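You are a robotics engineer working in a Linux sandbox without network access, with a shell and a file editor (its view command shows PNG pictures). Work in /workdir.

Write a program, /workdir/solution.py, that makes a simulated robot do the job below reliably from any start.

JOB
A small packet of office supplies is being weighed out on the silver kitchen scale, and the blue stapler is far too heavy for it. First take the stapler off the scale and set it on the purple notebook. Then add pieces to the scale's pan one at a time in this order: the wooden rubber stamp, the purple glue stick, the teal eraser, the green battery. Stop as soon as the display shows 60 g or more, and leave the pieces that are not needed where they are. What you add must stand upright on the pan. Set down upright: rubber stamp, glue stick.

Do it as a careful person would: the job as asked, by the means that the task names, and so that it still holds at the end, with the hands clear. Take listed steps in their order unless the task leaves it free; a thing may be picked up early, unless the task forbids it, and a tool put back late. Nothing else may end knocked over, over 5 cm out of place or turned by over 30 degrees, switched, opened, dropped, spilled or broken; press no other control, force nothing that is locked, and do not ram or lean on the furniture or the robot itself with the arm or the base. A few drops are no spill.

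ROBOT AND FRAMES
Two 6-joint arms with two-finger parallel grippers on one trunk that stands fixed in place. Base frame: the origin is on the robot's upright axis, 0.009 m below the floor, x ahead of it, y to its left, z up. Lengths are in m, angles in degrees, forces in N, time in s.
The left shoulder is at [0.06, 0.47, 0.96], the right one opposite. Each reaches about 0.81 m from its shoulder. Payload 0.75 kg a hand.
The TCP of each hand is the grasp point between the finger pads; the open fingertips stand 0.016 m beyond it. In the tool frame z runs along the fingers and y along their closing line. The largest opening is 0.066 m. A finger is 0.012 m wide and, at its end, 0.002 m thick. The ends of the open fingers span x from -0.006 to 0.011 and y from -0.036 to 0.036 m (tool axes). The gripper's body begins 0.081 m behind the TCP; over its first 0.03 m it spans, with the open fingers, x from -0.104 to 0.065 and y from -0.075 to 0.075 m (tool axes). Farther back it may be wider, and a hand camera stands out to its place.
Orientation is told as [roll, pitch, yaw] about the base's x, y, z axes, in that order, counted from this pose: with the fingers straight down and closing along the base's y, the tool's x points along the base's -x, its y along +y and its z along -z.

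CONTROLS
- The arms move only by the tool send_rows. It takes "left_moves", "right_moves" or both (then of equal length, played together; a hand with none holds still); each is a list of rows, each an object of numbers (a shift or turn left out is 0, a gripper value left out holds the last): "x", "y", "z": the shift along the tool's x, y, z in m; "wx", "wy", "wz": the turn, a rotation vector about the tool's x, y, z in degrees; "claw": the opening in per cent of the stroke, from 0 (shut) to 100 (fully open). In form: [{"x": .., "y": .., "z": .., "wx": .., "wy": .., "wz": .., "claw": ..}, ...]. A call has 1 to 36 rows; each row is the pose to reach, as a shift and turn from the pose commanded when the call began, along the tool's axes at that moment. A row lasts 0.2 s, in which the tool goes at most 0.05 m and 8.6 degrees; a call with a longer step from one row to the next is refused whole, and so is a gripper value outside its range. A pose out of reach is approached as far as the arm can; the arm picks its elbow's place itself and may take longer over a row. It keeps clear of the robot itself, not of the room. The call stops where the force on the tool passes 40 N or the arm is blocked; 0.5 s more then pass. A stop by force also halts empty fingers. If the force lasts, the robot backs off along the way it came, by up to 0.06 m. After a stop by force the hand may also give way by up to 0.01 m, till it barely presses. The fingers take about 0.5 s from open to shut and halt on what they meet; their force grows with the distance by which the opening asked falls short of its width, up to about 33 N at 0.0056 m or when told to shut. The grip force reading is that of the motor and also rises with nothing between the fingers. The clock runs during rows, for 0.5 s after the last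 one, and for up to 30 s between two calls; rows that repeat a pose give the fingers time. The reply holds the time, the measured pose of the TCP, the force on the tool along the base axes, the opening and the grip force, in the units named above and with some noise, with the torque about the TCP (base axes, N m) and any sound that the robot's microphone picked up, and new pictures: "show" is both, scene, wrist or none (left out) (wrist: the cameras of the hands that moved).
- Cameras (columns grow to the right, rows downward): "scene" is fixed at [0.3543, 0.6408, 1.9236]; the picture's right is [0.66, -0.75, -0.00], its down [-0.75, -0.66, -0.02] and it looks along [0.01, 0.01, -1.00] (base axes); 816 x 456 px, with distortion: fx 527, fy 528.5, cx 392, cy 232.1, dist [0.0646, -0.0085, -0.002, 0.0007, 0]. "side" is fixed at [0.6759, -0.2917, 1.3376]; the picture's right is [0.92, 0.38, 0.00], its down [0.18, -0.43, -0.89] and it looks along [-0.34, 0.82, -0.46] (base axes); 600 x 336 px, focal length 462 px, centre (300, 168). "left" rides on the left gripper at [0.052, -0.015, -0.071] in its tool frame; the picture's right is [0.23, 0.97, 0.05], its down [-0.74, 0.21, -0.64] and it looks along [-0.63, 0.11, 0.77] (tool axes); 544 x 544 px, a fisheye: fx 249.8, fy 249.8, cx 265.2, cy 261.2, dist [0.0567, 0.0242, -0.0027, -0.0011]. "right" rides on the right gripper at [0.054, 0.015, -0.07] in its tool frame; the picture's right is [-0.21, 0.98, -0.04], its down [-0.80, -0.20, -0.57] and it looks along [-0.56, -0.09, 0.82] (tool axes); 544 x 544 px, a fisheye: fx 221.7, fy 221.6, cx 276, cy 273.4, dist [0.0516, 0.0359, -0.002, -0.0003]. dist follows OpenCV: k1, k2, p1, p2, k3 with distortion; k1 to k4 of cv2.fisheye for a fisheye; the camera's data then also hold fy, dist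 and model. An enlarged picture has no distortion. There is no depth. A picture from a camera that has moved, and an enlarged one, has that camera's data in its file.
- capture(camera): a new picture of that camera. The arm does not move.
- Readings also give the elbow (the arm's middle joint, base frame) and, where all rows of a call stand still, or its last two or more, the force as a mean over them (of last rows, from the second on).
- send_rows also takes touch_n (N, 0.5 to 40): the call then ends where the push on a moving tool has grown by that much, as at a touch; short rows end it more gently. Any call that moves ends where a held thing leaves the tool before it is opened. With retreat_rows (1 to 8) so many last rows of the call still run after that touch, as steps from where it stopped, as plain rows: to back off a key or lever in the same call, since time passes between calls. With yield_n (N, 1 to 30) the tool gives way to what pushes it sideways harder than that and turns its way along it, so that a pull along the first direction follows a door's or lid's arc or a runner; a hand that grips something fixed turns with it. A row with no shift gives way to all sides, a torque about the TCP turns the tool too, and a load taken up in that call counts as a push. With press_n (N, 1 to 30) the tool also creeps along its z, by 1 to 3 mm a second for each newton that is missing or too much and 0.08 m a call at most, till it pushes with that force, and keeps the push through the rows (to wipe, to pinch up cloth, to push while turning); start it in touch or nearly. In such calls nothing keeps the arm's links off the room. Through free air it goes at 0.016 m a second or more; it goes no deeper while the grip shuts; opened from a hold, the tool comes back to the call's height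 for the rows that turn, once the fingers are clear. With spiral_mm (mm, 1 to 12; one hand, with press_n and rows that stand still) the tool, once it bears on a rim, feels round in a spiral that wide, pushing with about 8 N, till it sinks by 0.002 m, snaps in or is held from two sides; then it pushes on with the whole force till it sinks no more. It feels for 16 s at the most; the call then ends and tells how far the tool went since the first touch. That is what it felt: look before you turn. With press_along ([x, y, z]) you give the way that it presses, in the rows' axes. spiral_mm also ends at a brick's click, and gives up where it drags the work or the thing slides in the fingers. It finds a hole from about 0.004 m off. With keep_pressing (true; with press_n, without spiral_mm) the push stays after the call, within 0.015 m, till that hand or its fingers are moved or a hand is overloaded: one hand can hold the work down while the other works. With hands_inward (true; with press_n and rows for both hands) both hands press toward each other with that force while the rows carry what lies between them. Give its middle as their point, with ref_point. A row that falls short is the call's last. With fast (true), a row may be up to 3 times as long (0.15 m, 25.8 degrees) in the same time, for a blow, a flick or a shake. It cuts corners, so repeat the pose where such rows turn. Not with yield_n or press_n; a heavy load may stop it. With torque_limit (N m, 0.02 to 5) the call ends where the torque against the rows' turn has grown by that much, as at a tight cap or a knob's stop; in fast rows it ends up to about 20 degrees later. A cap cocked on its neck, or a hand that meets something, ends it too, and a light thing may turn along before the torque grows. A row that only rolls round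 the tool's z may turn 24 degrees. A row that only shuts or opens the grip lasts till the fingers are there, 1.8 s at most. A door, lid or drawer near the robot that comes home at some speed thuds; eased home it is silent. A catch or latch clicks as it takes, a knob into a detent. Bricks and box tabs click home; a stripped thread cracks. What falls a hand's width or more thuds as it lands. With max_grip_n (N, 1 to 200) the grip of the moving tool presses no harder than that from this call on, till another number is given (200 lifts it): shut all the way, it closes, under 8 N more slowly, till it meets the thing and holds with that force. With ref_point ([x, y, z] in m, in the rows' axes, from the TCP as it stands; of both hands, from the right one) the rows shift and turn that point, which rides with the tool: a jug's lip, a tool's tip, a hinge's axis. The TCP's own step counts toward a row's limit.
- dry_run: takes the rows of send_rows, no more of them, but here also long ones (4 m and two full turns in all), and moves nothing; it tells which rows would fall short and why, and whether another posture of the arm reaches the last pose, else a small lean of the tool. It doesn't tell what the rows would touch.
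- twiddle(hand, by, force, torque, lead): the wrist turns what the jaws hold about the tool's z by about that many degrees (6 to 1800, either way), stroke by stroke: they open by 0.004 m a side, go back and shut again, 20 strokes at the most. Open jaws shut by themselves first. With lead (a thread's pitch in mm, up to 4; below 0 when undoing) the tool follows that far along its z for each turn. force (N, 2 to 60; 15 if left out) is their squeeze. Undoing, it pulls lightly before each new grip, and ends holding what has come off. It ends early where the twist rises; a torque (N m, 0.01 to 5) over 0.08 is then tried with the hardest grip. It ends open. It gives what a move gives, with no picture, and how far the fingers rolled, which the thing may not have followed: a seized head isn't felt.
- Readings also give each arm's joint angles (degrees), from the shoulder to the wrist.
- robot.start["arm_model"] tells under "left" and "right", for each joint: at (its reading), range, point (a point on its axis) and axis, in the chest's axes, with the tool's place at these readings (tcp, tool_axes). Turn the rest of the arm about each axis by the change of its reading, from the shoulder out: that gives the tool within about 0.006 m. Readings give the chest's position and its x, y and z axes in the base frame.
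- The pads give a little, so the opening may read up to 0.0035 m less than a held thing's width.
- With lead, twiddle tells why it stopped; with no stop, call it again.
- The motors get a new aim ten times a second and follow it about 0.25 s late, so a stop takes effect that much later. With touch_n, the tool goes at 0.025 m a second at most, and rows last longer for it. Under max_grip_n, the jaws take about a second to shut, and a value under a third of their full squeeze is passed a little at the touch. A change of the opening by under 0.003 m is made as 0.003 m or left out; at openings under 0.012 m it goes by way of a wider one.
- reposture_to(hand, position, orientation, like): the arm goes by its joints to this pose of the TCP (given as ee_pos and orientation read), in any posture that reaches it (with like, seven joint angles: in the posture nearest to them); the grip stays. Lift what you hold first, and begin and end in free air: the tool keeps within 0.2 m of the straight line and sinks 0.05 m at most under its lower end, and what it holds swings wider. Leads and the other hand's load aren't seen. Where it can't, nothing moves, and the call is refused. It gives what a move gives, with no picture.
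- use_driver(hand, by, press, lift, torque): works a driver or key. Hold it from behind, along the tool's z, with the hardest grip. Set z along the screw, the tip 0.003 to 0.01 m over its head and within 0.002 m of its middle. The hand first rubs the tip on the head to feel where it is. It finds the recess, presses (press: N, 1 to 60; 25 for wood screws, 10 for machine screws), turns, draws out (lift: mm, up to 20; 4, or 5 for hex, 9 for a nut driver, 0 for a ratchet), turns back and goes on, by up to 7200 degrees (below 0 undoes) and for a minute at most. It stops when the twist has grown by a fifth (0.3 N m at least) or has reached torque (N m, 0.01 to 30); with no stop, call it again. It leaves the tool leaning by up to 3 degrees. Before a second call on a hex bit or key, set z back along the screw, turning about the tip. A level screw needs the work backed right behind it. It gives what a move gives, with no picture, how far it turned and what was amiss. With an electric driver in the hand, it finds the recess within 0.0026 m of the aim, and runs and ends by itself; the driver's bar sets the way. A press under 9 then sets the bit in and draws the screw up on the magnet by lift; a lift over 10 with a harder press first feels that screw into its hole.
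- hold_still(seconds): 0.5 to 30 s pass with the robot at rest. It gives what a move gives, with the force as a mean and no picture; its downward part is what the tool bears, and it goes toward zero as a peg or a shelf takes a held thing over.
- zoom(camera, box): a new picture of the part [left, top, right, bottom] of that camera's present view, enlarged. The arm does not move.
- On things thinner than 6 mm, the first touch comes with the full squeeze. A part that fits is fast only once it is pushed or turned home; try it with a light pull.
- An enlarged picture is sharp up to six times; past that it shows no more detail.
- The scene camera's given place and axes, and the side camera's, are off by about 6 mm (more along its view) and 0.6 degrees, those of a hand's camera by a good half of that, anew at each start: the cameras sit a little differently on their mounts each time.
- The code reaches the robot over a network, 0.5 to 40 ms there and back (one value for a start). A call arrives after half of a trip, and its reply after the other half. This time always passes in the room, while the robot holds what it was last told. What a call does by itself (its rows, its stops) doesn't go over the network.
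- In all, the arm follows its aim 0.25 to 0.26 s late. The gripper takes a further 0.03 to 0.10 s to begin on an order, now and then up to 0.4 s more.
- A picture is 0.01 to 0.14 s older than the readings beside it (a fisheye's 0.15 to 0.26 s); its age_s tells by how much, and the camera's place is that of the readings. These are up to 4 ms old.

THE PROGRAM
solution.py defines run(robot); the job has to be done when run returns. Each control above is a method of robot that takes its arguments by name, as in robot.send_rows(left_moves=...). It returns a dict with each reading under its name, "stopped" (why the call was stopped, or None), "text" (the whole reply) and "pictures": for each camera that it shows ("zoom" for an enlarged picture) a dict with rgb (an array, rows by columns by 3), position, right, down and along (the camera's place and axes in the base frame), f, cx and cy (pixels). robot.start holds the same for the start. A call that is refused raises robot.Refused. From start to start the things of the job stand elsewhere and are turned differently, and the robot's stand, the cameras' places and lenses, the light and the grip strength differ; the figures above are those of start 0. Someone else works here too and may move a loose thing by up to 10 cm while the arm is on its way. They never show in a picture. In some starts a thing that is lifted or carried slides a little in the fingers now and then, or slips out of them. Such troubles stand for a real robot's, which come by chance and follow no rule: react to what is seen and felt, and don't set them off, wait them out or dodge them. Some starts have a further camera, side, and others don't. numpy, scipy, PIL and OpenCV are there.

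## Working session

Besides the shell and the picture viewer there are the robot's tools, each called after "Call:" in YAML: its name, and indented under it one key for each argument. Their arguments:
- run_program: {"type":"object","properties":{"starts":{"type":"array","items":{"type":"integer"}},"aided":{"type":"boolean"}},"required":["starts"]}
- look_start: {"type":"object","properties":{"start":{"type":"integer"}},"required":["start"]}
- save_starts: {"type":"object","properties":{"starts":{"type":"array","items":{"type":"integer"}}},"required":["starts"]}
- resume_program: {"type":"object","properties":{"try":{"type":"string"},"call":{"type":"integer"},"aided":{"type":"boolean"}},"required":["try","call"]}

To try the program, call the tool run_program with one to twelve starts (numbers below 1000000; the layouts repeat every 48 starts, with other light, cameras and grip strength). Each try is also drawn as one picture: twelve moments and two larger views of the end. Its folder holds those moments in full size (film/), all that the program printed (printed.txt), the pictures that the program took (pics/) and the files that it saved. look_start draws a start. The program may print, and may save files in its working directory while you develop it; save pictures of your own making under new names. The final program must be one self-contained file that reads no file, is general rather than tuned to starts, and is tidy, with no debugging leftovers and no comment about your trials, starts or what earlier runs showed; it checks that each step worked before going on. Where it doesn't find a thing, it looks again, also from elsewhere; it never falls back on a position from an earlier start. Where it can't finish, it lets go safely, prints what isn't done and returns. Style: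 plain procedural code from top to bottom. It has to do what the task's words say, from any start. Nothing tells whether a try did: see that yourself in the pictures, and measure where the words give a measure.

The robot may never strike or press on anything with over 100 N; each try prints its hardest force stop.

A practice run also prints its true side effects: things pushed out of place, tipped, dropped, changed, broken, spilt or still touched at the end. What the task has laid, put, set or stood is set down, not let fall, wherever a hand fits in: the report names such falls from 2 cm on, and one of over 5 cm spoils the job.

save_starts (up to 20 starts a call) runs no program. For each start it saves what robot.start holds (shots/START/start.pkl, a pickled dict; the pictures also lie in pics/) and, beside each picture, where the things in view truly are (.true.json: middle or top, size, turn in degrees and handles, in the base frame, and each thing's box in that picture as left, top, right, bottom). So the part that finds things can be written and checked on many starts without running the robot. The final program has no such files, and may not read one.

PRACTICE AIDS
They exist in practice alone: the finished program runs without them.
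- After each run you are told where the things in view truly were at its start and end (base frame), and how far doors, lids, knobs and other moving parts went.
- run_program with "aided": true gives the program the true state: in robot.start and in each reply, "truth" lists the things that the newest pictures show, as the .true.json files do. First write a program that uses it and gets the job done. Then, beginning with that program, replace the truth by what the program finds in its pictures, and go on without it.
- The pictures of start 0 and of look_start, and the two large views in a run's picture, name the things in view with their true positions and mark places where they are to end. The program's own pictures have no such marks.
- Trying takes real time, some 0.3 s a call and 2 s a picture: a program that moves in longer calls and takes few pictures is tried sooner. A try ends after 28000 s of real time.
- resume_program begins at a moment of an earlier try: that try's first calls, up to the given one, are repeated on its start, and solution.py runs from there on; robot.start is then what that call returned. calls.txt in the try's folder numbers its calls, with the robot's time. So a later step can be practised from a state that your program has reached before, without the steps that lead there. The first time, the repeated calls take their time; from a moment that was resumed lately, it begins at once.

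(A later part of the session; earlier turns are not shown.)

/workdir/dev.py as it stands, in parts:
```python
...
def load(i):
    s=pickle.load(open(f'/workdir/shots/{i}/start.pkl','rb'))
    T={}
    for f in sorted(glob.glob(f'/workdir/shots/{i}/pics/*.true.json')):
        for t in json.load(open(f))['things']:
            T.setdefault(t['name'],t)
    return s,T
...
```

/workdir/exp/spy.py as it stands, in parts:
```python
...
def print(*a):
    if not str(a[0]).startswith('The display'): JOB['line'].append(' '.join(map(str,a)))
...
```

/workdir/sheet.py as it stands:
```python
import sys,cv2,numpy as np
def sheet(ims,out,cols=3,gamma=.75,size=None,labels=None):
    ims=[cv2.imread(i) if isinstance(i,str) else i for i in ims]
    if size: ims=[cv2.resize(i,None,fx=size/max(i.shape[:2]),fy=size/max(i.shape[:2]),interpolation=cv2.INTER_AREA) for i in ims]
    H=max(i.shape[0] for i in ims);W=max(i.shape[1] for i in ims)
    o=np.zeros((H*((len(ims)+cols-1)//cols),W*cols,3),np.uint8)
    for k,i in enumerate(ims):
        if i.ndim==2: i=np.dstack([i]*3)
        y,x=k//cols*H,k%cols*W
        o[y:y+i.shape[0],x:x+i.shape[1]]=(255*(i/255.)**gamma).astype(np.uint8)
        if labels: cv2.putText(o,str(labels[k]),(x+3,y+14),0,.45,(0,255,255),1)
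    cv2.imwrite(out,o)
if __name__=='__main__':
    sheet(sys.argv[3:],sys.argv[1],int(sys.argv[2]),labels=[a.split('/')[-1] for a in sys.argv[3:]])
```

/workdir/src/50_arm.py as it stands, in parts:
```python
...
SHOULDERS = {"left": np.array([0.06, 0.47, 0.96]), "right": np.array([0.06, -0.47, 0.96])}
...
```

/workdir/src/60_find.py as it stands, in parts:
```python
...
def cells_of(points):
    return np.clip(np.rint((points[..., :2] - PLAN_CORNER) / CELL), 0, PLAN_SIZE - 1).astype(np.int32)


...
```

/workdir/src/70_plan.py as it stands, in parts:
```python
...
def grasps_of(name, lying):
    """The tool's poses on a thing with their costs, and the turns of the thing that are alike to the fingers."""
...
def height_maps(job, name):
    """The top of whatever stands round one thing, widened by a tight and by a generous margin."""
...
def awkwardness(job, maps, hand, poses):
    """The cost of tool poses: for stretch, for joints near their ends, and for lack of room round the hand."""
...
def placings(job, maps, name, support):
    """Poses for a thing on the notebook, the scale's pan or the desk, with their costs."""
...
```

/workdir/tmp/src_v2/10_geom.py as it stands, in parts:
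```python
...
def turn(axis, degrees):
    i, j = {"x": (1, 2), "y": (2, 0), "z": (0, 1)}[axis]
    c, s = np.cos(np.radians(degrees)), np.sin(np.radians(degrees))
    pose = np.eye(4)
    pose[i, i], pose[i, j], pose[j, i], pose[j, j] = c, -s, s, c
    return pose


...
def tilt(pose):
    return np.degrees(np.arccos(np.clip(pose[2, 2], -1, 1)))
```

Call:
run_program:
  starts: [144,145,146,147,148,149,150,151]

```text
start 144: the program ran to its end; ended at 164 s after 152 calls; force stops 0; side effects: none; picture: runs/022_start144/film.png
truly, at the start (base frame, m): stapler middle [0.546, 0.789, 0.793], turned -48.0 degrees; notebook middle [0.321, 0.919, 0.765], turned 43.0 degrees; rubber stamp middle [0.27, 0.659, 0.798], turned 178.0 degrees; kitchen scale pan top [0.546, 0.789, 0.777], turned -48.0 degrees; glue stick middle [0.541, 0.597, 0.807], turned 84.0 degrees; eraser middle [0.441, 0.603, 0.765], turned -53.0 degrees; kitchen scale tare button middle [0.506, 0.679, 0.778], slid to -0.0 (shut 0.0, open 0.002)
truly, at the end (base frame, m): stapler middle [0.325, 0.92, 0.788], turned 13.0 degrees; notebook middle [0.321, 0.919, 0.765], turned 43.0 degrees; rubber stamp middle [0.528, 0.81, 0.816], turned -168.0 degrees; kitchen scale pan top [0.546, 0.789, 0.777], turned -48.0 degrees; glue stick middle [0.545, 0.746, 0.825], turned 147.0 degrees
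truly, parts that move: kitchen scale tare button slides from 0 (shut) to 2 (open) mm: -0 at the start, -0 to -0 on the way, -0 at the end; punch lever turns from 0 (shut) to 30 (open) degrees: -0 at the start, -0 to -0 on the way, -0 at the end; stapler arm turns from 0 (shut) to 6 (open) degrees: -0 at the start, -0 to -0 on the way, -0 at the end; clear key slides from 0 (shut) to 2 (open) mm: -0 at the start, -0 to -0 on the way, -0 at the end; zero key slides from 0 (shut) to 2 (open) mm: -0 at the start, -0 to -0 on the way, -0 at the end; one key slides from 0 (shut) to 2 (open) mm: -0 at the start, -0 to -0 on the way, -0 at the end; equals key slides from 0 (shut) to 2 (open) mm: -0 at the start, -0 to -0 on the way, -0 at the end; four key slides from 0 (shut) to 2 (open) mm: -0 at the start, -0 to -0 on the way, -0 at the end
stapl l2 g1 =0 | stamp l3 g-1 =45 | glue  l3 g-2 =85 | Done.

start 145: the program ran to its end; ended at 148 s after 128 calls; force stops 0; side effects: none; picture: runs/022_start145/film.png
truly, at the start (base frame, m): stapler middle [0.549, -0.007, 0.778], turned -86.0 degrees; notebook middle [0.417, 0.208, 0.751], turned -174.0 degrees; rubber stamp middle [0.232, 0.098, 0.783], turned -15.0 degrees; kitchen scale pan top [0.549, -0.007, 0.762], turned -86.0 degrees; glue stick middle [0.374, -0.197, 0.793], turned 172.0 degrees; eraser middle [0.336, -0.082, 0.75], turned -53.0 degrees; kitchen scale tare button middle [0.449, -0.069, 0.763], slid to -0.0 (shut 0.0, open 0.002); punch lever middle [0.526, -0.276, 0.81], turned to -0.0 degrees (shut 0.0, open 30.0); punch pins middle [0.494, -0.286, 0.786], slid to -0.0 (shut 0.0, open 0.008); stapler arm middle [0.542, -0.008, 0.801], turned to -0.0 degrees (shut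 0.0, open 6.0); hole punch middle [0.517, -0.279, 0.768], turned -74.0 degrees; kitchen scale middle [0.531, -0.009, 0.753], turned -86.0 degrees; battery middle [0.592, -0.169, 0.751], turned -62.0 degrees; clear key middle [0.672, -0.246, 0.76], slid to -0.0 (shut 0.0, open 0.002)
truly, at the end (base frame, m): stapler middle [0.416, 0.204, 0.773], turned -38.0 degrees; notebook middle [0.417, 0.209, 0.751], turned -174.0 degrees; rubber stamp middle [0.541, 0.019, 0.801], turned 96.0 degrees; kitchen scale pan top [0.549, -0.007, 0.762], turned -86.0 degrees; glue stick middle [0.509, -0.039, 0.811], turned -170.0 degrees; punch pins middle [0.494, -0.286, 0.786], slid to -0.0 (shut 0.0, open 0.008); punch lever middle [0.526, -0.276, 0.81], turned to -0.0 degrees (shut 0.0, open 30.0); hole punch middle [0.517, -0.279, 0.768], turned -74.0 degrees; document middle [0.566, 0.493, 0.746], its own corners [[0.431, 0.615, 0.744], [0.406, 0.406, 0.747], [0.7, 0.371, 0.745], [0.725, 0.579, 0.747]], 100% lying open; document middle [0.596, 0.528, 0.746], its own corners [[0.462, 0.651, 0.746], [0.436, 0.443, 0.745], [0.73, 0.405, 0.745], [0.757, 0.613, 0.75]], 100% lying open; stapler arm middle [0.412, 0.199, 0.796], turned to -0.0 degrees (shut 0.0, open 6.0)
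truly, parts that move: kitchen scale tare button slides from 0 (shut) to 2 (open) mm: -0 at the start, -0 to -0 on the way, -0 at the end; punch lever turns from 0 (shut) to 30 (open) degrees: -0 at the start, -0 to -0 on the way, -0 at the end; punch pins slides from 0 (shut) to 8 (open) mm: -0 at the start, -0 to -0 on the way, -0 at the end; stapler arm turns from 0 (shut) to 6 (open) degrees: -0 at the start, -0 to -0 on the way, -0 at the end; clear key slides from 0 (shut) to 2 (open) mm: -0 at the start, -0 to -0 on the way, -0 at the end; seven key slides from 0 (shut) to 2 (open) mm: -0 at the start, -0 to -0 on the way, -0 at the end; four key slides from 0 (shut) to 2 (open) mm: -0 at the start, -0 to -0 on the way, -0 at the end; one key slides from 0 (shut) to 2 (open) mm: -0 at the start, -0 to -0 on the way, -0 at the end
stapl l8 s4/4 g-4 =0 | stamp l6 s1/1 g-0 =45 | glue  r5 s4/0 g2 =85 | Done.

start 146: the program ran to its end; ended at 160 s after 142 calls; force stops 0; side effects: glue stick tipped; picture: runs/022_start146/film.png
truly, at the start (base frame, m): stapler middle [0.52, -0.008, 0.785], turned -90.0 degrees; notebook middle [0.439, 0.233, 0.757], turned -11.0 degrees; rubber stamp middle [0.294, 0.112, 0.79], turned 97.0 degrees; kitchen scale pan top [0.52, -0.008, 0.769], turned -90.0 degrees; glue stick middle [0.392, -0.14, 0.799], turned -132.0 degrees; kitchen scale tare button middle [0.416, -0.063, 0.77], slid to -0.0 (shut 0.0, open 0.002); eraser middle [0.302, 0.005, 0.757], turned -63.0 degrees; stapler arm middle [0.513, -0.008, 0.808], turned to -0.0 degrees (shut 0.0, open 6.0); punch lever middle [0.462, -0.278, 0.817], turned to -0.0 degrees (shut 0.0, open 30.0); punch pins middle [0.431, -0.288, 0.793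], slid to -0.0 (shut 0.0, open 0.008); battery middle [0.512, -0.136, 0.758], turned -89.0 degrees; kitchen scale middle [0.502, -0.008, 0.76], turned -90.0 degrees; hole punch middle [0.454, -0.281, 0.774], turned -72.0 degrees; clear key middle [0.649, -0.199, 0.766], slid to -0.0 (shut 0.0, open 0.002); zero key middle [0.647, -0.226, 0.766], slid to -0.0 (shut 0.0, open 0.002); equals key middle [0.644, -0.253, 0.766], slid to -0.0 (shut 0.0, open 0.002)
truly, at the end (base frame, m): stapler middle [0.442, 0.231, 0.78], turned -48.0 degrees; notebook middle [0.439, 0.233, 0.757], turned -11.0 degrees; rubber stamp middle [0.521, 0.021, 0.808], turned 165.0 degrees; kitchen scale pan top [0.52, -0.008, 0.769], turned -90.0 degrees; glue stick middle [0.432, -0.165, 0.764], turned 178.0 degrees; punch pins middle [0.431, -0.288, 0.793], slid to 0.0 (shut 0.0, open 0.008); punch lever middle [0.463, -0.279, 0.817], turned to -0.0 degrees (shut 0.0, open 30.0); hole punch middle [0.454, -0.281, 0.774], turned -73.0 degrees; stapler arm middle [0.437, 0.226, 0.803], turned to -0.0 degrees (shut 0.0, open 6.0)
truly, parts that move: kitchen scale tare button slides from 0 (shut) to 2 (open) mm: -0 at the start, -0 to -0 on the way, -0 at the end; stapler arm turns from 0 (shut) to 6 (open) degrees: -0 at the start, -0 to -0 on the way, -0 at the end; punch lever turns from 0 (shut) to 30 (open) degrees: -0 at the start, -0 to 17.3 on the way, -0 at the end; punch pins slides from 0 (shut) to 8 (open) mm: -0 at the start, -0 to 4.6 on the way, 0 at the end; clear key slides from 0 (shut) to 2 (open) mm: -0 at the start, -0 to -0 on the way, -0 at the end; zero key slides from 0 (shut) to 2 (open) mm: -0 at the start, -0 to -0 on the way, -0 at the end; equals key slides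 from 0 (shut) to 2 (open) mm: -0 at the start, -0 to -0 on the way, -0 at the end; one key slides from 0 (shut) to 2 (open) mm: -0 at the start, -0 to -0 on the way, -0 at the end
stapl l5 g1 =0 | stamp l5 g-1 =45 | glue  r2 s28/3 STOP 110 carry stopped in row 7 (right hand): the held  Xcarry@111 glue  r29 Xtake@130 glue  None The packet is not weighed out: there is no way to bring the glue stick onto the scale.

start 147: the program ran to its end; ended at 152 s after 128 calls; force stops 0; side effects: none; picture: runs/022_start147/film.png
truly, at the start (base frame, m): stapler middle [0.543, -0.011, 0.777], turned -89.0 degrees; notebook middle [0.432, 0.211, 0.75], turned -5.0 degrees; rubber stamp middle [0.215, 0.006, 0.782], turned -52.0 degrees; kitchen scale pan top [0.543, -0.011, 0.761], turned -89.0 degrees; glue stick middle [0.367, -0.158, 0.792], turned -110.0 degrees; eraser middle [0.33, -0.062, 0.749], turned -115.0 degrees; stapler arm middle [0.536, -0.011, 0.8], turned to -0.0 degrees (shut 0.0, open 6.0); kitchen scale tare button middle [0.439, -0.067, 0.762], slid to -0.0 (shut 0.0, open 0.002); kitchen scale middle [0.525, -0.011, 0.752], turned -89.0 degrees; punch lever middle [0.529, -0.262, 0.809], turned to -0.0 degrees (shut 0.0, open 30.0); punch pins middle [0.502, -0.282, 0.785], slid to -0.0 (shut 0.0, open 0.008); hole punch middle [0.521, -0.268, 0.767], turned -53.0 degrees; battery middle [0.565, -0.175, 0.75], turned -131.0 degrees
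truly, at the end (base frame, m): stapler middle [0.438, 0.205, 0.772], turned -42.0 degrees; notebook middle [0.432, 0.211, 0.75], turned -5.0 degrees; rubber stamp middle [0.555, 0.017, 0.8], turned 73.0 degrees; kitchen scale pan top [0.543, -0.011, 0.761], turned -89.0 degrees; glue stick middle [0.513, -0.042, 0.81], turned -62.0 degrees; punch pins middle [0.502, -0.282, 0.785], slid to -0.0 (shut 0.0, open 0.008); punch lever middle [0.529, -0.262, 0.809], turned to -0.0 degrees (shut 0.0, open 30.0); hole punch middle [0.521, -0.268, 0.767], turned -53.0 degrees
truly, parts that move: stapler arm turns from 0 (shut) to 6 (open) degrees: -0 at the start, -0 to -0 on the way, -0 at the end; kitchen scale tare button slides from 0 (shut) to 2 (open) mm: -0 at the start, -0 to -0 on the way, -0 at the end; punch lever turns from 0 (shut) to 30 (open) degrees: -0 at the start, -0 to -0 on the way, -0 at the end; punch pins slides from 0 (shut) to 8 (open) mm: -0 at the start, -0 to -0 on the way, -0 at the end; clear key slides from 0 (shut) to 2 (open) mm: -0 at the start, -0 to -0 on the way, -0 at the end; one key slides from 0 (shut) to 2 (open) mm: -0 at the start, -0 to -0 on the way, -0 at the end; zero key slides from 0 (shut) to 2 (open) mm: -0 at the start, -0 to -0 on the way, -0 at the end; equals key slides from 0 (shut) to 2 (open) mm: -0 at the start, -0 to -0 on the way, -0 at the end
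stapl l6 s3/2 g0 =0 | stamp l9 s3/0 g-1 =45 | glue  r4 g0 =85 | Done.

start 148: the program ran to its end; ended at 146 s after 128 calls; force stops 0; side effects: none; picture: runs/022_start148/film.png
truly, at the start (base frame, m): stapler middle [0.659, 0.376, 0.794], turned -98.0 degrees; notebook middle [0.578, 0.613, 0.766], turned 4.0 degrees; rubber stamp middle [0.399, 0.439, 0.799], turned -131.0 degrees; kitchen scale pan top [0.659, 0.376, 0.778], turned -98.0 degrees; glue stick middle [0.444, 0.178, 0.808], turned 165.0 degrees; eraser middle [0.439, 0.366, 0.765], turned -45.0 degrees; punch pins middle [0.594, 0.109, 0.801], slid to -0.0 (shut 0.0, open 0.008); punch lever middle [0.624, 0.095, 0.825], turned to -0.0 degrees (shut 0.0, open 30.0); kitchen scale tare button middle [0.548, 0.337, 0.779], slid to -0.0 (shut 0.0, open 0.002); hole punch middle [0.616, 0.099, 0.783], turned -115.0 degrees; stapler arm middle [0.652, 0.377, 0.816], turned to -0.0 degrees (shut 0.0, open 6.0); kitchen scale middle [0.641, 0.379, 0.769], turned -98.0 degrees; battery middle [0.607, 0.219, 0.767], turned -121.0 degrees
truly, at the end (base frame, m): stapler middle [0.584, 0.612, 0.789], turned -26.0 degrees; notebook middle [0.578, 0.613, 0.766], turned 4.0 degrees; rubber stamp middle [0.666, 0.402, 0.817], turned -174.0 degrees; kitchen scale pan top [0.659, 0.376, 0.778], turned -98.0 degrees; glue stick middle [0.638, 0.332, 0.826], turned 153.0 degrees; copier start button middle [0.464, -0.706, 1.033], slid to -0.0 (shut 0.0, open 0.002)
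truly, parts that move: punch pins slides from 0 (shut) to 8 (open) mm: -0 at the start, -0 to -0 on the way, -0 at the end; punch lever turns from 0 (shut) to 30 (open) degrees: -0 at the start, -0 to -0 on the way, -0 at the end; kitchen scale tare button slides from 0 (shut) to 2 (open) mm: -0 at the start, -0 to -0 on the way, -0 at the end; stapler arm turns from 0 (shut) to 6 (open) degrees: -0 at the start, -0 to -0 on the way, -0 at the end; clear key slides from 0 (shut) to 2 (open) mm: -0 at the start, -0 to -0 on the way, -0 at the end; one key slides from 0 (shut) to 2 (open) mm: -0 at the start, -0 to -0 on the way, -0 at the end; zero key slides from 0 (shut) to 2 (open) mm: -0 at the start, -0 to -0 on the way, -0 at the end; equals key slides from 0 (shut) to 2 (open) mm: -0 at the start, -0 to -0 on the way, -0 at the end
stapl l2 g0 =0 | stamp l4 g1 =45 | glue  l3 s3/0 g2 =85 | Done.

start 149: the program ran to its end; ended at 168 s after 150 calls; force stops 0; side effects: none; picture: runs/022_start149/film.png
truly, at the start (base frame, m): stapler middle [0.536, 0.108, 0.789], turned -86.0 degrees; notebook middle [0.403, 0.321, 0.761], turned 2.0 degrees; rubber stamp middle [0.276, 0.206, 0.794], turned 150.0 degrees; kitchen scale pan top [0.536, 0.108, 0.773], turned -86.0 degrees; glue stick middle [0.334, -0.056, 0.803], turned -157.0 degrees; eraser middle [0.343, 0.028, 0.761], turned -114.0 degrees; kitchen scale tare button middle [0.436, 0.046, 0.774], slid to -0.0 (shut 0.0, open 0.002); battery middle [0.503, -0.058, 0.762], turned -98.0 degrees; punch pins middle [0.531, -0.165, 0.797], slid to -0.0 (shut 0.0, open 0.008); punch lever middle [0.564, -0.172, 0.821], turned to -0.0 degrees (shut 0.0, open 30.0); stapler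 arm middle [0.53, 0.108, 0.812], turned to -0.0 degrees (shut 0.0, open 6.0); kitchen scale middle [0.519, 0.107, 0.764], turned -86.0 degrees; hole punch middle [0.555, -0.17, 0.778], turned -102.0 degrees; document middle [0.654, 0.525, 0.756], its own corners [[0.473, 0.547, 0.756], [0.573, 0.362, 0.758], [0.834, 0.503, 0.759], [0.735, 0.688, 0.759]], 100% lying open; document middle [0.547, 0.615, 0.756], its own corners [[0.409, 0.734, 0.755], [0.389, 0.525, 0.757], [0.684, 0.496, 0.755], [0.705, 0.705, 0.757]], 100% lying open; document middle [0.678, 0.509, 0.757], its own corners [[0.497, 0.53, 0.758], [0.598, 0.346, 0.756], [0.858, 0.488, 0.76], [0.758, 0.672, 0.758]], 100% lying open
truly, at the end (base frame, m): stapler middle [0.407, 0.322, 0.784], turned -28.0 degrees; notebook middle [0.402, 0.323, 0.761], turned 2.0 degrees; rubber stamp middle [0.534, 0.138, 0.812], turned 170.0 degrees; kitchen scale pan top [0.536, 0.109, 0.773], turned -86.0 degrees; glue stick middle [0.51, 0.077, 0.821], turned -163.0 degrees; stapler arm middle [0.404, 0.316, 0.807], turned to -0.0 degrees (shut 0.0, open 6.0); document middle [0.547, 0.615, 0.756], its own corners [[0.409, 0.734, 0.755], [0.389, 0.525, 0.757], [0.684, 0.496, 0.755], [0.705, 0.705, 0.757]], 100% lying open; document middle [0.577, 0.651, 0.756], its own corners [[0.44, 0.771, 0.756], [0.418, 0.562, 0.755], [0.713, 0.531, 0.756], [0.735, 0.739, 0.761]], 100% lying open
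truly, parts that move: kitchen scale tare button slides from 0 (shut) to 2 (open) mm: -0 at the start, -0 to -0 on the way, -0 at the end; punch pins slides from 0 (shut) to 8 (open) mm: -0 at the start, -0 to -0 on the way, -0 at the end; punch lever turns from 0 (shut) to 30 (open) degrees: -0 at the start, -0 to -0 on the way, -0 at the end; stapler arm turns from 0 (shut) to 6 (open) degrees: -0 at the start, -0 to -0 on the way, -0 at the end; clear key slides from 0 (shut) to 2 (open) mm: -0 at the start, -0 to -0 on the way, -0 at the end; one key slides from 0 (shut) to 2 (open) mm: -0 at the start, -0 to -0 on the way, -0 at the end; zero key slides from 0 (shut) to 2 (open) mm: -0 at the start, -0 to -0 on the way, -0 at the end; four key slides from 0 (shut) to 2 (open) mm: -0 at the start, -0 to -0 on the way, -0 at the end
stapl l3 STOP 26 carry stopped in row 8 (left hand): the held t Xcarry@27 stapl l2 g-3 =0 | stamp l3 s4/3 g0 =45 | glue  l3 g0 =85 | Done.

start 150: the program ran to its end; ended at 154 s after 132 calls; force stops 0; side effects: none; picture: runs/022_start150/film.png
truly, at the start (base frame, m): stapler middle [0.571, -0.024, 0.779], turned -101.0 degrees; notebook middle [0.492, 0.213, 0.752], turned -7.0 degrees; rubber stamp middle [0.27, 0.084, 0.784], turned -174.0 degrees; kitchen scale pan top [0.571, -0.024, 0.763], turned -101.0 degrees; glue stick middle [0.369, -0.199, 0.794], turned -148.0 degrees; eraser middle [0.337, -0.103, 0.751], turned -103.0 degrees; kitchen scale tare button middle [0.459, -0.058, 0.764], slid to -0.0 (shut 0.0, open 0.002); punch lever middle [0.505, -0.295, 0.811], turned to -0.0 degrees (shut 0.0, open 30.0); stapler arm middle [0.565, -0.022, 0.802], turned to -0.0 degrees (shut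 0.0, open 6.0); hole punch middle [0.496, -0.295, 0.769], turned -89.0 degrees; battery middle [0.567, -0.165, 0.752], turned -79.0 degrees; kitchen scale middle [0.554, -0.02, 0.754], turned -101.0 degrees; clear key middle [0.679, -0.274, 0.761], slid to -0.0 (shut 0.0, open 0.002)
truly, at the end (base frame, m): stapler middle [0.497, 0.214, 0.774], turned -166.0 degrees; notebook middle [0.493, 0.212, 0.752], turned -7.0 degrees; rubber stamp middle [0.557, -0.022, 0.802], turned 139.0 degrees; kitchen scale pan top [0.571, -0.024, 0.763], turned -101.0 degrees; glue stick middle [0.608, -0.076, 0.812], turned -48.0 degrees; punch lever middle [0.505, -0.295, 0.811], turned to -0.0 degrees (shut 0.0, open 30.0); hole punch middle [0.496, -0.295, 0.769], turned -89.0 degrees
truly, parts that move: kitchen scale tare button slides from 0 (shut) to 2 (open) mm: -0 at the start, -0 to -0 on the way, -0 at the end; punch lever turns from 0 (shut) to 30 (open) degrees: -0 at the start, -0 to -0 on the way, -0 at the end; stapler arm turns from 0 (shut) to 6 (open) degrees: -0 at the start, -0 to -0 on the way, -0 at the end; clear key slides from 0 (shut) to 2 (open) mm: -0 at the start, -0 to -0 on the way, -0 at the end; punch pins slides from 0 (shut) to 8 (open) mm: -0 at the start, -0 to -0 on the way, -0 at the end; one key slides from 0 (shut) to 2 (open) mm: -0 at the start, -0 to -0 on the way, -0 at the end; zero key slides from 0 (shut) to 2 (open) mm: -0 at the start, -0 to -0 on the way, -0 at the end; silver clip jaw turns from 0 (shut) to 30 (open) degrees: -0 at the start, -0 to -0 on the way, -0 at the end
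stapl l9 g0 =0 | stamp r7 s2/2 g0 =45 | glue  r9 g2 =85 | Done.

start 151: the program ran to its end; ended at 155 s after 138 calls; force stops 0; side effects: none; picture: runs/022_start151/film.png
truly, at the start (base frame, m): stapler middle [0.601, 0.411, 0.792], turned -106.0 degrees; notebook middle [0.521, 0.662, 0.765], turned -4.0 degrees; rubber stamp middle [0.349, 0.469, 0.797], turned -56.0 degrees; kitchen scale pan top [0.601, 0.411, 0.776], turned -106.0 degrees; glue stick middle [0.448, 0.258, 0.807], turned -180.0 degrees; punch lever middle [0.527, 0.153, 0.824], turned to -0.0 degrees (shut 0.0, open 30.0); eraser middle [0.416, 0.356, 0.764], turned -102.0 degrees; kitchen scale tare button middle [0.486, 0.387, 0.777], slid to -0.0 (shut 0.0, open 0.002); hole punch middle [0.518, 0.156, 0.782], turned -105.0 degrees; stapler arm middle [0.594, 0.413, 0.815], turned to -0.0 degrees (shut 0.0, open 6.0); kitchen scale middle [0.584, 0.416, 0.767], turned -106.0 degrees; battery middle [0.551, 0.253, 0.765], turned -82.0 degrees
truly, at the end (base frame, m): stapler middle [0.524, 0.661, 0.787], turned -34.0 degrees; notebook middle [0.521, 0.662, 0.765], turned -4.0 degrees; rubber stamp middle [0.625, 0.436, 0.815], turned -31.0 degrees; kitchen scale pan top [0.601, 0.411, 0.776], turned -106.0 degrees; glue stick middle [0.581, 0.386, 0.825], turned -155.0 degrees; copier power button middle [0.307, -0.658, 1.031], slid to -0.0 (shut 0.0, open 0.002); copier start button middle [0.392, -0.666, 1.031], slid to -0.0 (shut 0.0, open 0.002)
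truly, parts that move: punch lever turns from 0 (shut) to 30 (open) degrees: -0 at the start, -0 to -0 on the way, -0 at the end; kitchen scale tare button slides from 0 (shut) to 2 (open) mm: -0 at the start, -0 to -0 on the way, -0 at the end; stapler arm turns from 0 (shut) to 6 (open) degrees: -0 at the start, -0 to 0.3 on the way, -0 at the end; copier start button slides from 0 (shut) to 2 (open) mm: -0 at the start, -0 to -0 on the way, -0 at the end; punch pins slides from 0 (shut) to 8 (open) mm: -0 at the start, -0 to -0 on the way, -0 at the end; clear key slides from 0 (shut) to 2 (open) mm: -0 at the start, -0 to -0 on the way, -0 at the end; one key slides from 0 (shut) to 2 (open) mm: -0 at the start, -0 to -0 on the way, -0 at the end; silver clip jaw turns from 0 (shut) to 30 (open) degrees: -0 at the start, -0 to -0 on the way, -0 at the end
stapl l2 Xtake@19 stapl l2 g0 =0 | stamp l3 g0 =45 | glue  l1 s8/1 s3/1 g2 =85 | Done.
```

```bash
cd /workdir && sed -n '/PLAN glue/,$p' runs/022_start146/trace.txt | cut -c1-260; python - <<'EOF'
import pickle
L=pickle.load(open('/workdir/runs/022_start146/log.pkl','rb'))
for i,(t,m,k,r) in enumerate(L):
    if 92<i<134 and m!='zoom': print(i+1,t,m,len(k.get('right_moves',[])),r.get('clock'),r.get('right_ee_pos'),r.get('right_orientation'),r.get('right_opening'),r.get('right_grip_force'),r.get('right_contact_force'),r.get('stopped') or '')
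print(L[110][3]['text'][:600])
EOF
```

```text
 96 PLAN glue stick right c2.0 lean 20 to [480 -43 757]
 98 look r 0.89 [-10 -12 -14] [-1  0  5] sight glue stick 0.90 [0 0]
100 look r 0.85 [ -9 -13 -14] [-1  0  5] sight glue stick 0.97 [0 0]
102 look r 0.82 [ -9 -13 -14] [-1  0  5] sight glue stick 0.95 [0 0]
105 look r 0.79 [ -9 -13 -14] [-1  1  5]
108 look r 0.77 [ -9 -12 -14] [-1  1  5] held 0.90 0.84/0.84 tilt 0 h 19 o 23.4 sup 0.00/2
110 look r 0.92 [ -8 -11 -12] [-1  1  5] held 0.90 0.13/0.87 tilt 4 h 14 o 24.3 SLID [ 8  0 27] [ 0. -3.  0.] sup 0.98/65
111 STOP stopped in row 7 (right hand): the held thing left the tool; the commanded pose is now the measured one
111 FAIL carry
123 survey True L0.739 sl92 ne100 sp93 sm67 ge41 ge89 es67 bt58  scale[491 -13] noteb[431 229] stapl[432 226] stamp[511  16] glue [ 423 -124]L erase[290   1] batte[ 478 -142]L
123 PLAN glue stick right c28.9 lean 40 to [495 -43 757]
126 look r 0.86 [-6 -8 -7] [1 1 5] sight glue stick 0.97 [0 1]
128 look r 0.81 [-6 -8 -6] [0 1 5] sight glue stick 0.99 [0 0]
130 FAIL take
143 survey True L0.739 sl91 ne100 sp94 sm65 ge94 es67 bt53 bt53 bt0  scale[491 -13] noteb[431 229] stapl[432 226] stamp[511  16] glue [ 423 -124]L erase[290   1] batte[ 477 -142]L
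143 PLAN glue stick None
97 take send_rows 19 107.3 [0.3842, -0.1451, 0.9215] [-0.3, -20.4, 47.4] 0.066 0.0 [2.0, 1.2, 6.4] 
98 take capture 0 None None None None None None 
99 take send_rows 6 109.3 [0.3954, -0.133, 0.8836] [-2.9, -20.2, 52.7] 0.066 0.1 [-9.9, -9.8, 1.6] 
100 take capture 0 None None None None None None 
101 take send_rows 5 111.1 [0.3929, -0.1334, 0.8459] [-3.3, -20.0, 53.4] 0.066 0.2 [2.8, 1.6, 6.0] 
102 take capture 0 None None None None None None 
103 take send_rows 4 112.7 [0.3921, -0.1321, 0.8233] [-2.7, -20.1, 53.5] 0.066 0.1 [0.8, 3.1, 5.0] 
104 take send_rows 4 114.4 [0.3934, -0.1325, 0.8229] [-2.6, -20.3, 53.1] 0.0234 24.2 [4.5, 2.2, 6.6] 
105 take capture 0 None None None None None None 
106 carry send_rows 3 115.9 [0.3902, -0.1335, 0.8357] [-2.7, -19.8, 53.1] 0.0234 24.8 [0.6, -0.5, -10.1] 
107 carry send_rows 2 116.9 [0.3925, -0.133, 0.842] [-2.7, -20.4, 53.0] 0.0234 24.4 [-1.0, 0.7, -10.8] 
108 carry capture 0 None None None None None None 
109 carry send_rows 7 119.1 [0.4223, -0.1005, 0.8635] [-3.1, -21.4, 52.2] 0.0243 0.2 [-11.3, -12.8, 1.0] 
110 carry capture 0 None None None None None None 
111 carry send_rows 8 121.9 [0.4562, -0.0647, 0.8932] [-2.5, -19.2, 51.4] 0.0 17.2 [7.2, 6.7, 3.0] stopped in row 7 (right hand): the held thing left the tool; the commanded pose is now the measured one
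112 let_go send_rows 4 123.7 [0.4561, -0.0659, 0.8931] [-2.8, -19.0, 51.6] 0.066 0.1 [1.5, -0.3, -1.3] 
113 let_go send_rows 9 126.0 [0.456, -0.0657, 0.9681] [-2.6, -19.6, 51.2] 0.066 0.0 [1.7, 0.6, -9.3] 
114 park send_rows 22 131.0 [0.3, -0.4699, 1.0598] [0.7, 0.1, 0.3] 0.066 0.0 [13.4, 1.3, 4.2] 
115 survey capture 0 None None None None None None 
124 take send_rows 24 140.6 [0.4268, -0.1971, 0.9389] [5.6, 37.3, -79.7] 0.066 0.0 [-12.0, -6.8, 0.9] 
125 take send_rows 4 142.0 [0.4319, -0.1849, 0.878] [3.8, 38.7, -84.7] 0.066 0.0 [2.8, -0.5, 6.1] 
126 take capture 0 None None None None None None 
127 take send_rows 7 144.1 [0.4285, -0.1849, 0.8206] [5.4, 39.0, -84.3] 0.066 0.0 [-1.7, -2.2, 7.3] 
128 take capture 0 None None None None None None 
129 take send_rows 6 146.1 [0.4342, -0.182, 0.7947] [6.3, 39.5, -83.3] 0.0657 0.1 [-12.5, -4.1, 23.7] 
130 take send_rows 3 147.3 [0.4351, -0.1818, 0.7939] [6.6, 39.4, -83.3] 0.066 0.0 [4.9, 5.5, 32.4] 
131 let_go send_rows 9 149.6 [0.423, -0.1889, 0.8285] [-0.2, 38.0, -88.6] 0.066 0.1 [-2.4, 0.1, -10.2] 
132 park send_rows 27 155.6 [0.3033, -0.4586, 1.0542] [1.4, 1.8, -3.9] 0.066 0.0 [12.5, 2.4, 3.4] 
133 park send_rows 3 156.7 [0.2979, -0.4689, 1.059] [-0.2, 0.5, -0.3] 0.066 0.0 [12.8, 0.7, 4.1] 
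134 survey capture 0 None None None None None None 
clock: 121.9
left_ee_pos: [0.2919, 0.5322, 1.0628]
left_orientation: [0.0, -0.4, 15.1]
left_contact_force: [3.3, 1.5, 4.5]
left_torque: [-0.16, 0.32, 0.0]
left_opening: 0.066
left_grip_force: 0.1
left_joint angles: [-15.0, -22.8, 0.0, 112.2, 0.0, 90.2, 0.1]
left_elbow: [0.0009, 0.4538, 1.26]
right_ee_pos: [0.4562, -0.0647, 0.8932]
right_orientation: [-2.5, -19.2, 51.4]
right_contact_force: [7.2, 6.7, 3.0]
right_torque: [-0.31, 0.27, -0.02]
right_opening: 0.0
right_grip_force: 17.2
right_joint angles: [45.9, 33.7, 0.0, 74.7, -0.9, 52.3, -4.7]
right_elbow: [0.2101, -0.3151, 1.1759]
right joints 
```

View /workdir/runs/022_start146/film.png

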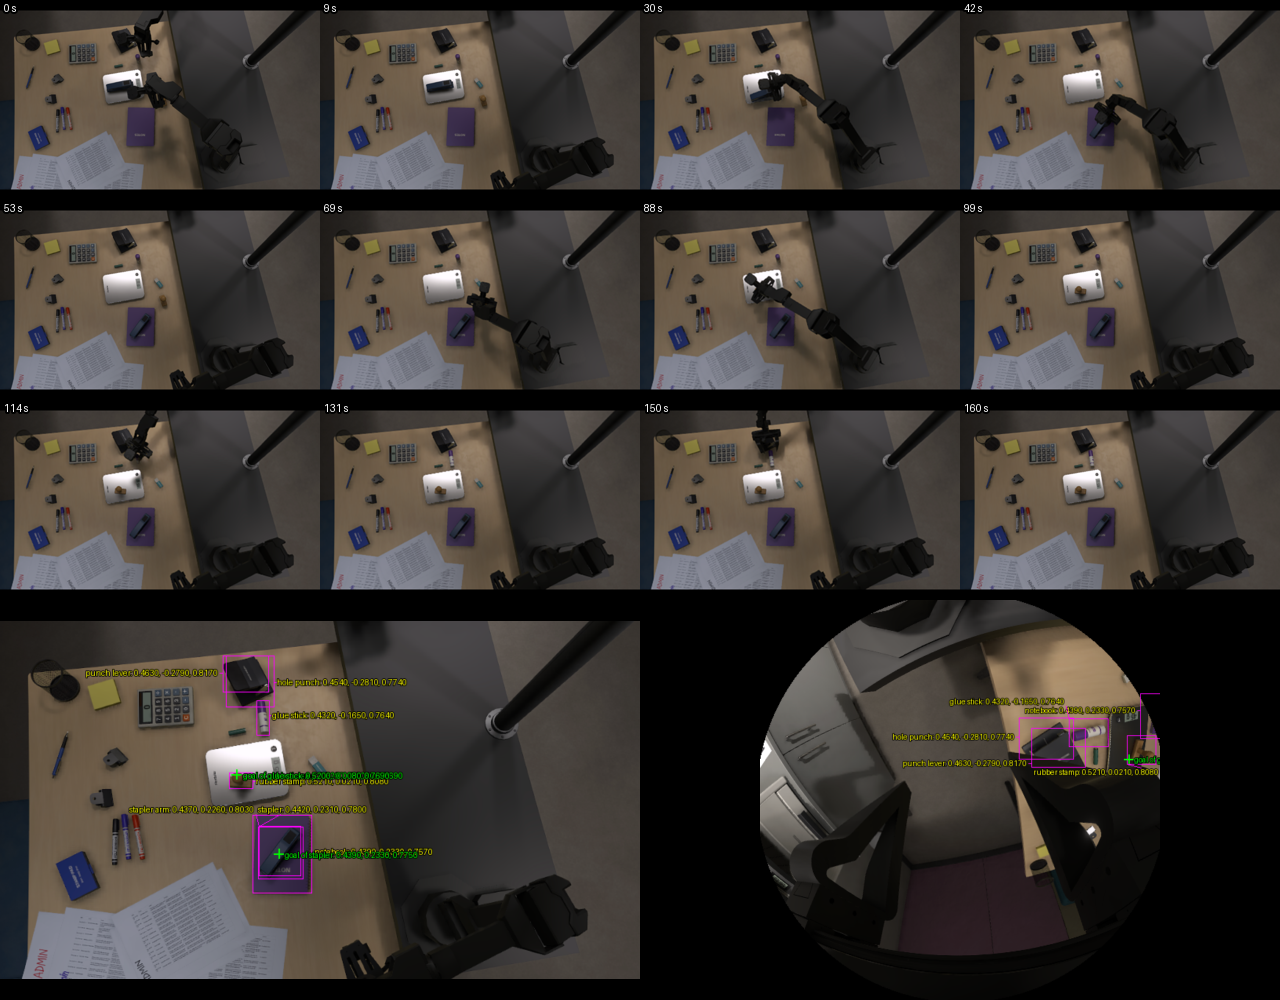

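```bash
cd /workdir && cat tmp/replan.py; cat > tmp/dbg146.py <<'EOF'
from dev import *
L=pickle.load(open('runs/022_start146/log.pkl','rb')); S=L[122][3]
job=dict(S['survey'],clutter=S['clutter'],bare=S['bare'],missed=[],halted=[],eye=np.array(L[0][3]['pictures']['scene']['position']))
name='glue stick'; maps=height_maps(job,name)
grasps,alike=grasps_of(name,True); starts=np.array([job['things'][name]@turn('z',y) for y in alike])
goals,gc=placings(job,maps,name,'scale'); stops,sc=placings(job,maps,name,'desk'); print(len(goals),len(stops),sum(tilt(s)<9 for s in stops))
for hand in SHOULDERS:
    for gi,(g,e) in enumerate(grasps):
        t=awkwardness(job,maps,hand,starts@g).min(); s=(awkwardness(job,maps,hand,goals@g)+gc).min(); h=awkwardness(job,maps,hand,stops@g)+sc
        ly=np.array([tilt(x)>9 for x in stops])
        if min(t,s)<40: print(hand,-130+10*(gi//2),gi%2,'take %.1f set %.1f haltL %.1f haltU %.1f'%(t,s,h[ly].min(),h[~ly].min()))
im=np.clip((maps[0]-job['level'])/0.1*255,0,255).astype(np.uint8); im=np.dstack([im,im,im]); im[job['bare']&(im[...,0]==0)]=(0,60,0)
for s in stops:
    c=cells_of(s[:3,3]); im[c[0],c[1]]=(0,0,255)
c=cells_of(job['things'][name][:3,3]); im[c[0],c[1]]=(255,0,255)
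cv2.imwrite('tmp/a.png',cv2.resize(im[200:30:-1,380:150:-1],None,fx=4,fy=4,interpolation=0))
EOF
python -c "exec(open('tmp/dbg146.py').read())"
```

```text
from dev import *
import sys,time
run,idx,name=sys.argv[1:4]
d=sorted(glob.glob(f'runs/*_start{run}'))[-1]; L=pickle.load(open(d+'/log.pkl','rb'))
r=L[int(idx)-1][3]; job=dict(r['survey'],clutter=r['clutter'],bare=r['bare'],missed=[],eye=np.array(L[0][3]['pictures']['scene']['position']))
t=time.time(); b=plan(job,name,'notebook' if name=='stapler' else 'scale')
print(time.time()-t, b and (b['hand'],b['cost'],180-tilt(b['route'][0]),180-tilt(b['route'][-1]),(b['route'][-1]@b['held'])))
456 336 232
left -70 0 take inf set 8.9 haltL inf haltU 119.5
left -70 1 take inf set 6.3 haltL inf haltU 119.1
left -60 0 take inf set 4.8 haltL inf haltU 4.0
left -60 1 take inf set 4.0 haltL inf haltU 2.8
left -50 0 take inf set 4.4 haltL inf haltU 1.4
left -50 1 take inf set 3.7 haltL inf haltU 1.4
left -40 0 take inf set 4.3 haltL inf haltU 1.2
left -40 1 take inf set 4.0 haltL inf haltU 1.2
left -30 0 take inf set 5.4 haltL inf haltU 0.9
left -30 1 take inf set 4.0 haltL inf haltU 0.9
left -20 0 take inf set 11.0 haltL inf haltU 0.8
left -20 1 take inf set 10.5 haltL inf haltU 0.8
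left 20 0 take inf set 10.8 haltL 124.9 haltU 0.5
left 20 1 take inf set 11.3 haltL 124.9 haltU 0.5
left 30 0 take inf set 4.8 haltL 122.7 haltU 0.6
left 30 1 take inf set 4.3 haltL 122.1 haltU 0.6
left 40 0 take inf set 4.3 haltL 118.6 haltU 1.1
left 40 1 take inf set 2.0 haltL 117.8 haltU 1.2
left 50 0 take inf set 4.4 haltL 7.9 haltU 1.5
left 50 1 take inf set 4.2 haltL 6.7 haltU 1.5
left 60 0 take inf set 5.0 haltL 7.5 haltU 2.1
left 60 1 take inf set 4.2 haltL 6.2 haltU 2.0
left 70 0 take inf set 7.0 haltL 7.0 haltU 3.6
left 70 1 take inf set 6.1 haltL 5.2 haltU 3.6
right -130 0 take 24.1 set inf haltL inf haltU inf
right -130 1 take 17.2 set inf haltL inf haltU inf
right -120 0 take 6.0 set inf haltL inf haltU inf
right -120 1 take 4.0 set inf haltL inf haltU inf
right -110 0 take 10.2 set inf haltL inf haltU inf
right -110 1 take 3.7 set inf haltL inf haltU inf
right -100 0 take 16.6 set inf haltL inf haltU inf
right -100 1 take 7.5 set inf haltL inf haltU inf
right -90 0 take 21.5 set inf haltL inf haltU inf
right -90 1 take 19.9 set inf haltL inf haltU inf
right -80 0 take 22.0 set inf haltL inf haltU inf
right -80 1 take 20.5 set inf haltL inf haltU inf
right -70 0 take 22.7 set 5.6 haltL inf haltU 117.3
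right -70 1 take 21.6 set 4.8 haltL inf haltU 117.6
right -60 0 take 23.0 set 3.0 haltL inf haltU 2.7
right -60 1 take 22.5 set 3.0 haltL inf haltU 2.7
right -50 0 take 23.3 set 3.1 haltL inf haltU 1.5
right -50 1 take 23.3 set 3.0 haltL inf haltU 1.5
right -40 0 take 23.7 set 1.3 haltL inf haltU 0.8
right -40 1 take 23.7 set 1.2 haltL inf haltU 0.9
right -30 0 take 124.7 set 1.2 haltL inf haltU 0.7
right -30 1 take 124.7 set 1.2 haltL inf haltU 0.7
right -20 0 take 126.1 set 1.7 haltL inf haltU 0.6
right -20 1 take 126.1 set 1.7 haltL inf haltU 0.6
right -10 0 take inf set 3.9 haltL inf haltU 0.6
right -10 1 take inf set 3.9 haltL inf haltU 0.6
right 0 0 take inf set 8.4 haltL inf haltU 0.4
right 0 1 take inf set 8.6 haltL inf haltU 0.4
right 10 0 take inf set 3.6 haltL inf haltU 0.3
right 10 1 take inf set 3.6 haltL inf haltU 0.3
right 20 0 take 124.4 set 1.3 haltL 124.8 haltU 0.3
right 20 1 take 124.4 set 1.2 haltL 124.8 haltU 0.3
right 30 0 take 122.9 set 1.0 haltL 121.9 haltU 0.7
right 30 1 take 122.9 set 0.9 haltL 121.4 haltU 0.7
right 40 0 take 122.4 set 1.1 haltL 117.4 haltU 1.0
right 40 1 take 122.4 set 1.0 haltL 116.5 haltU 1.0
right 50 0 take 23.1 set 1.5 haltL 2.8 haltU 1.4
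right 50 1 take 23.1 set 1.5 haltL 1.4 haltU 1.4
right 60 0 take 22.9 set 2.3 haltL 2.7 haltU 2.0
right 60 1 take 22.8 set 2.0 haltL 2.4 haltU 2.0
right 70 0 take 22.9 set 5.3 haltL 2.2 haltU 3.8
right 70 1 take 21.9 set 4.4 haltL 0.6 haltU 3.8
right 80 0 take 22.3 set inf haltL 2.7 haltU inf
right 80 1 take 21.0 set inf haltL 0.5 haltU inf
right 90 0 take 21.7 set inf haltL 3.4 haltU inf
right 90 1 take 20.2 set inf haltL 1.1 haltU inf
right 100 0 take 21.3 set inf haltL 2.6 haltU inf
right 100 1 take 20.1 set inf haltL 0.6 haltU inf
right 110 0 take 6.1 set inf haltL 3.2 haltU inf
right 110 1 take 4.0 set inf haltL 0.8 haltU inf
right 120 0 take 6.4 set inf haltL 5.4 haltU inf
right 120 1 take 4.3 set inf haltL 2.8 haltU inf
right 130 0 take 10.9 set inf haltL 4.7 haltU inf
right 130 1 take 5.2 set inf haltL 1.8 haltU inf
```

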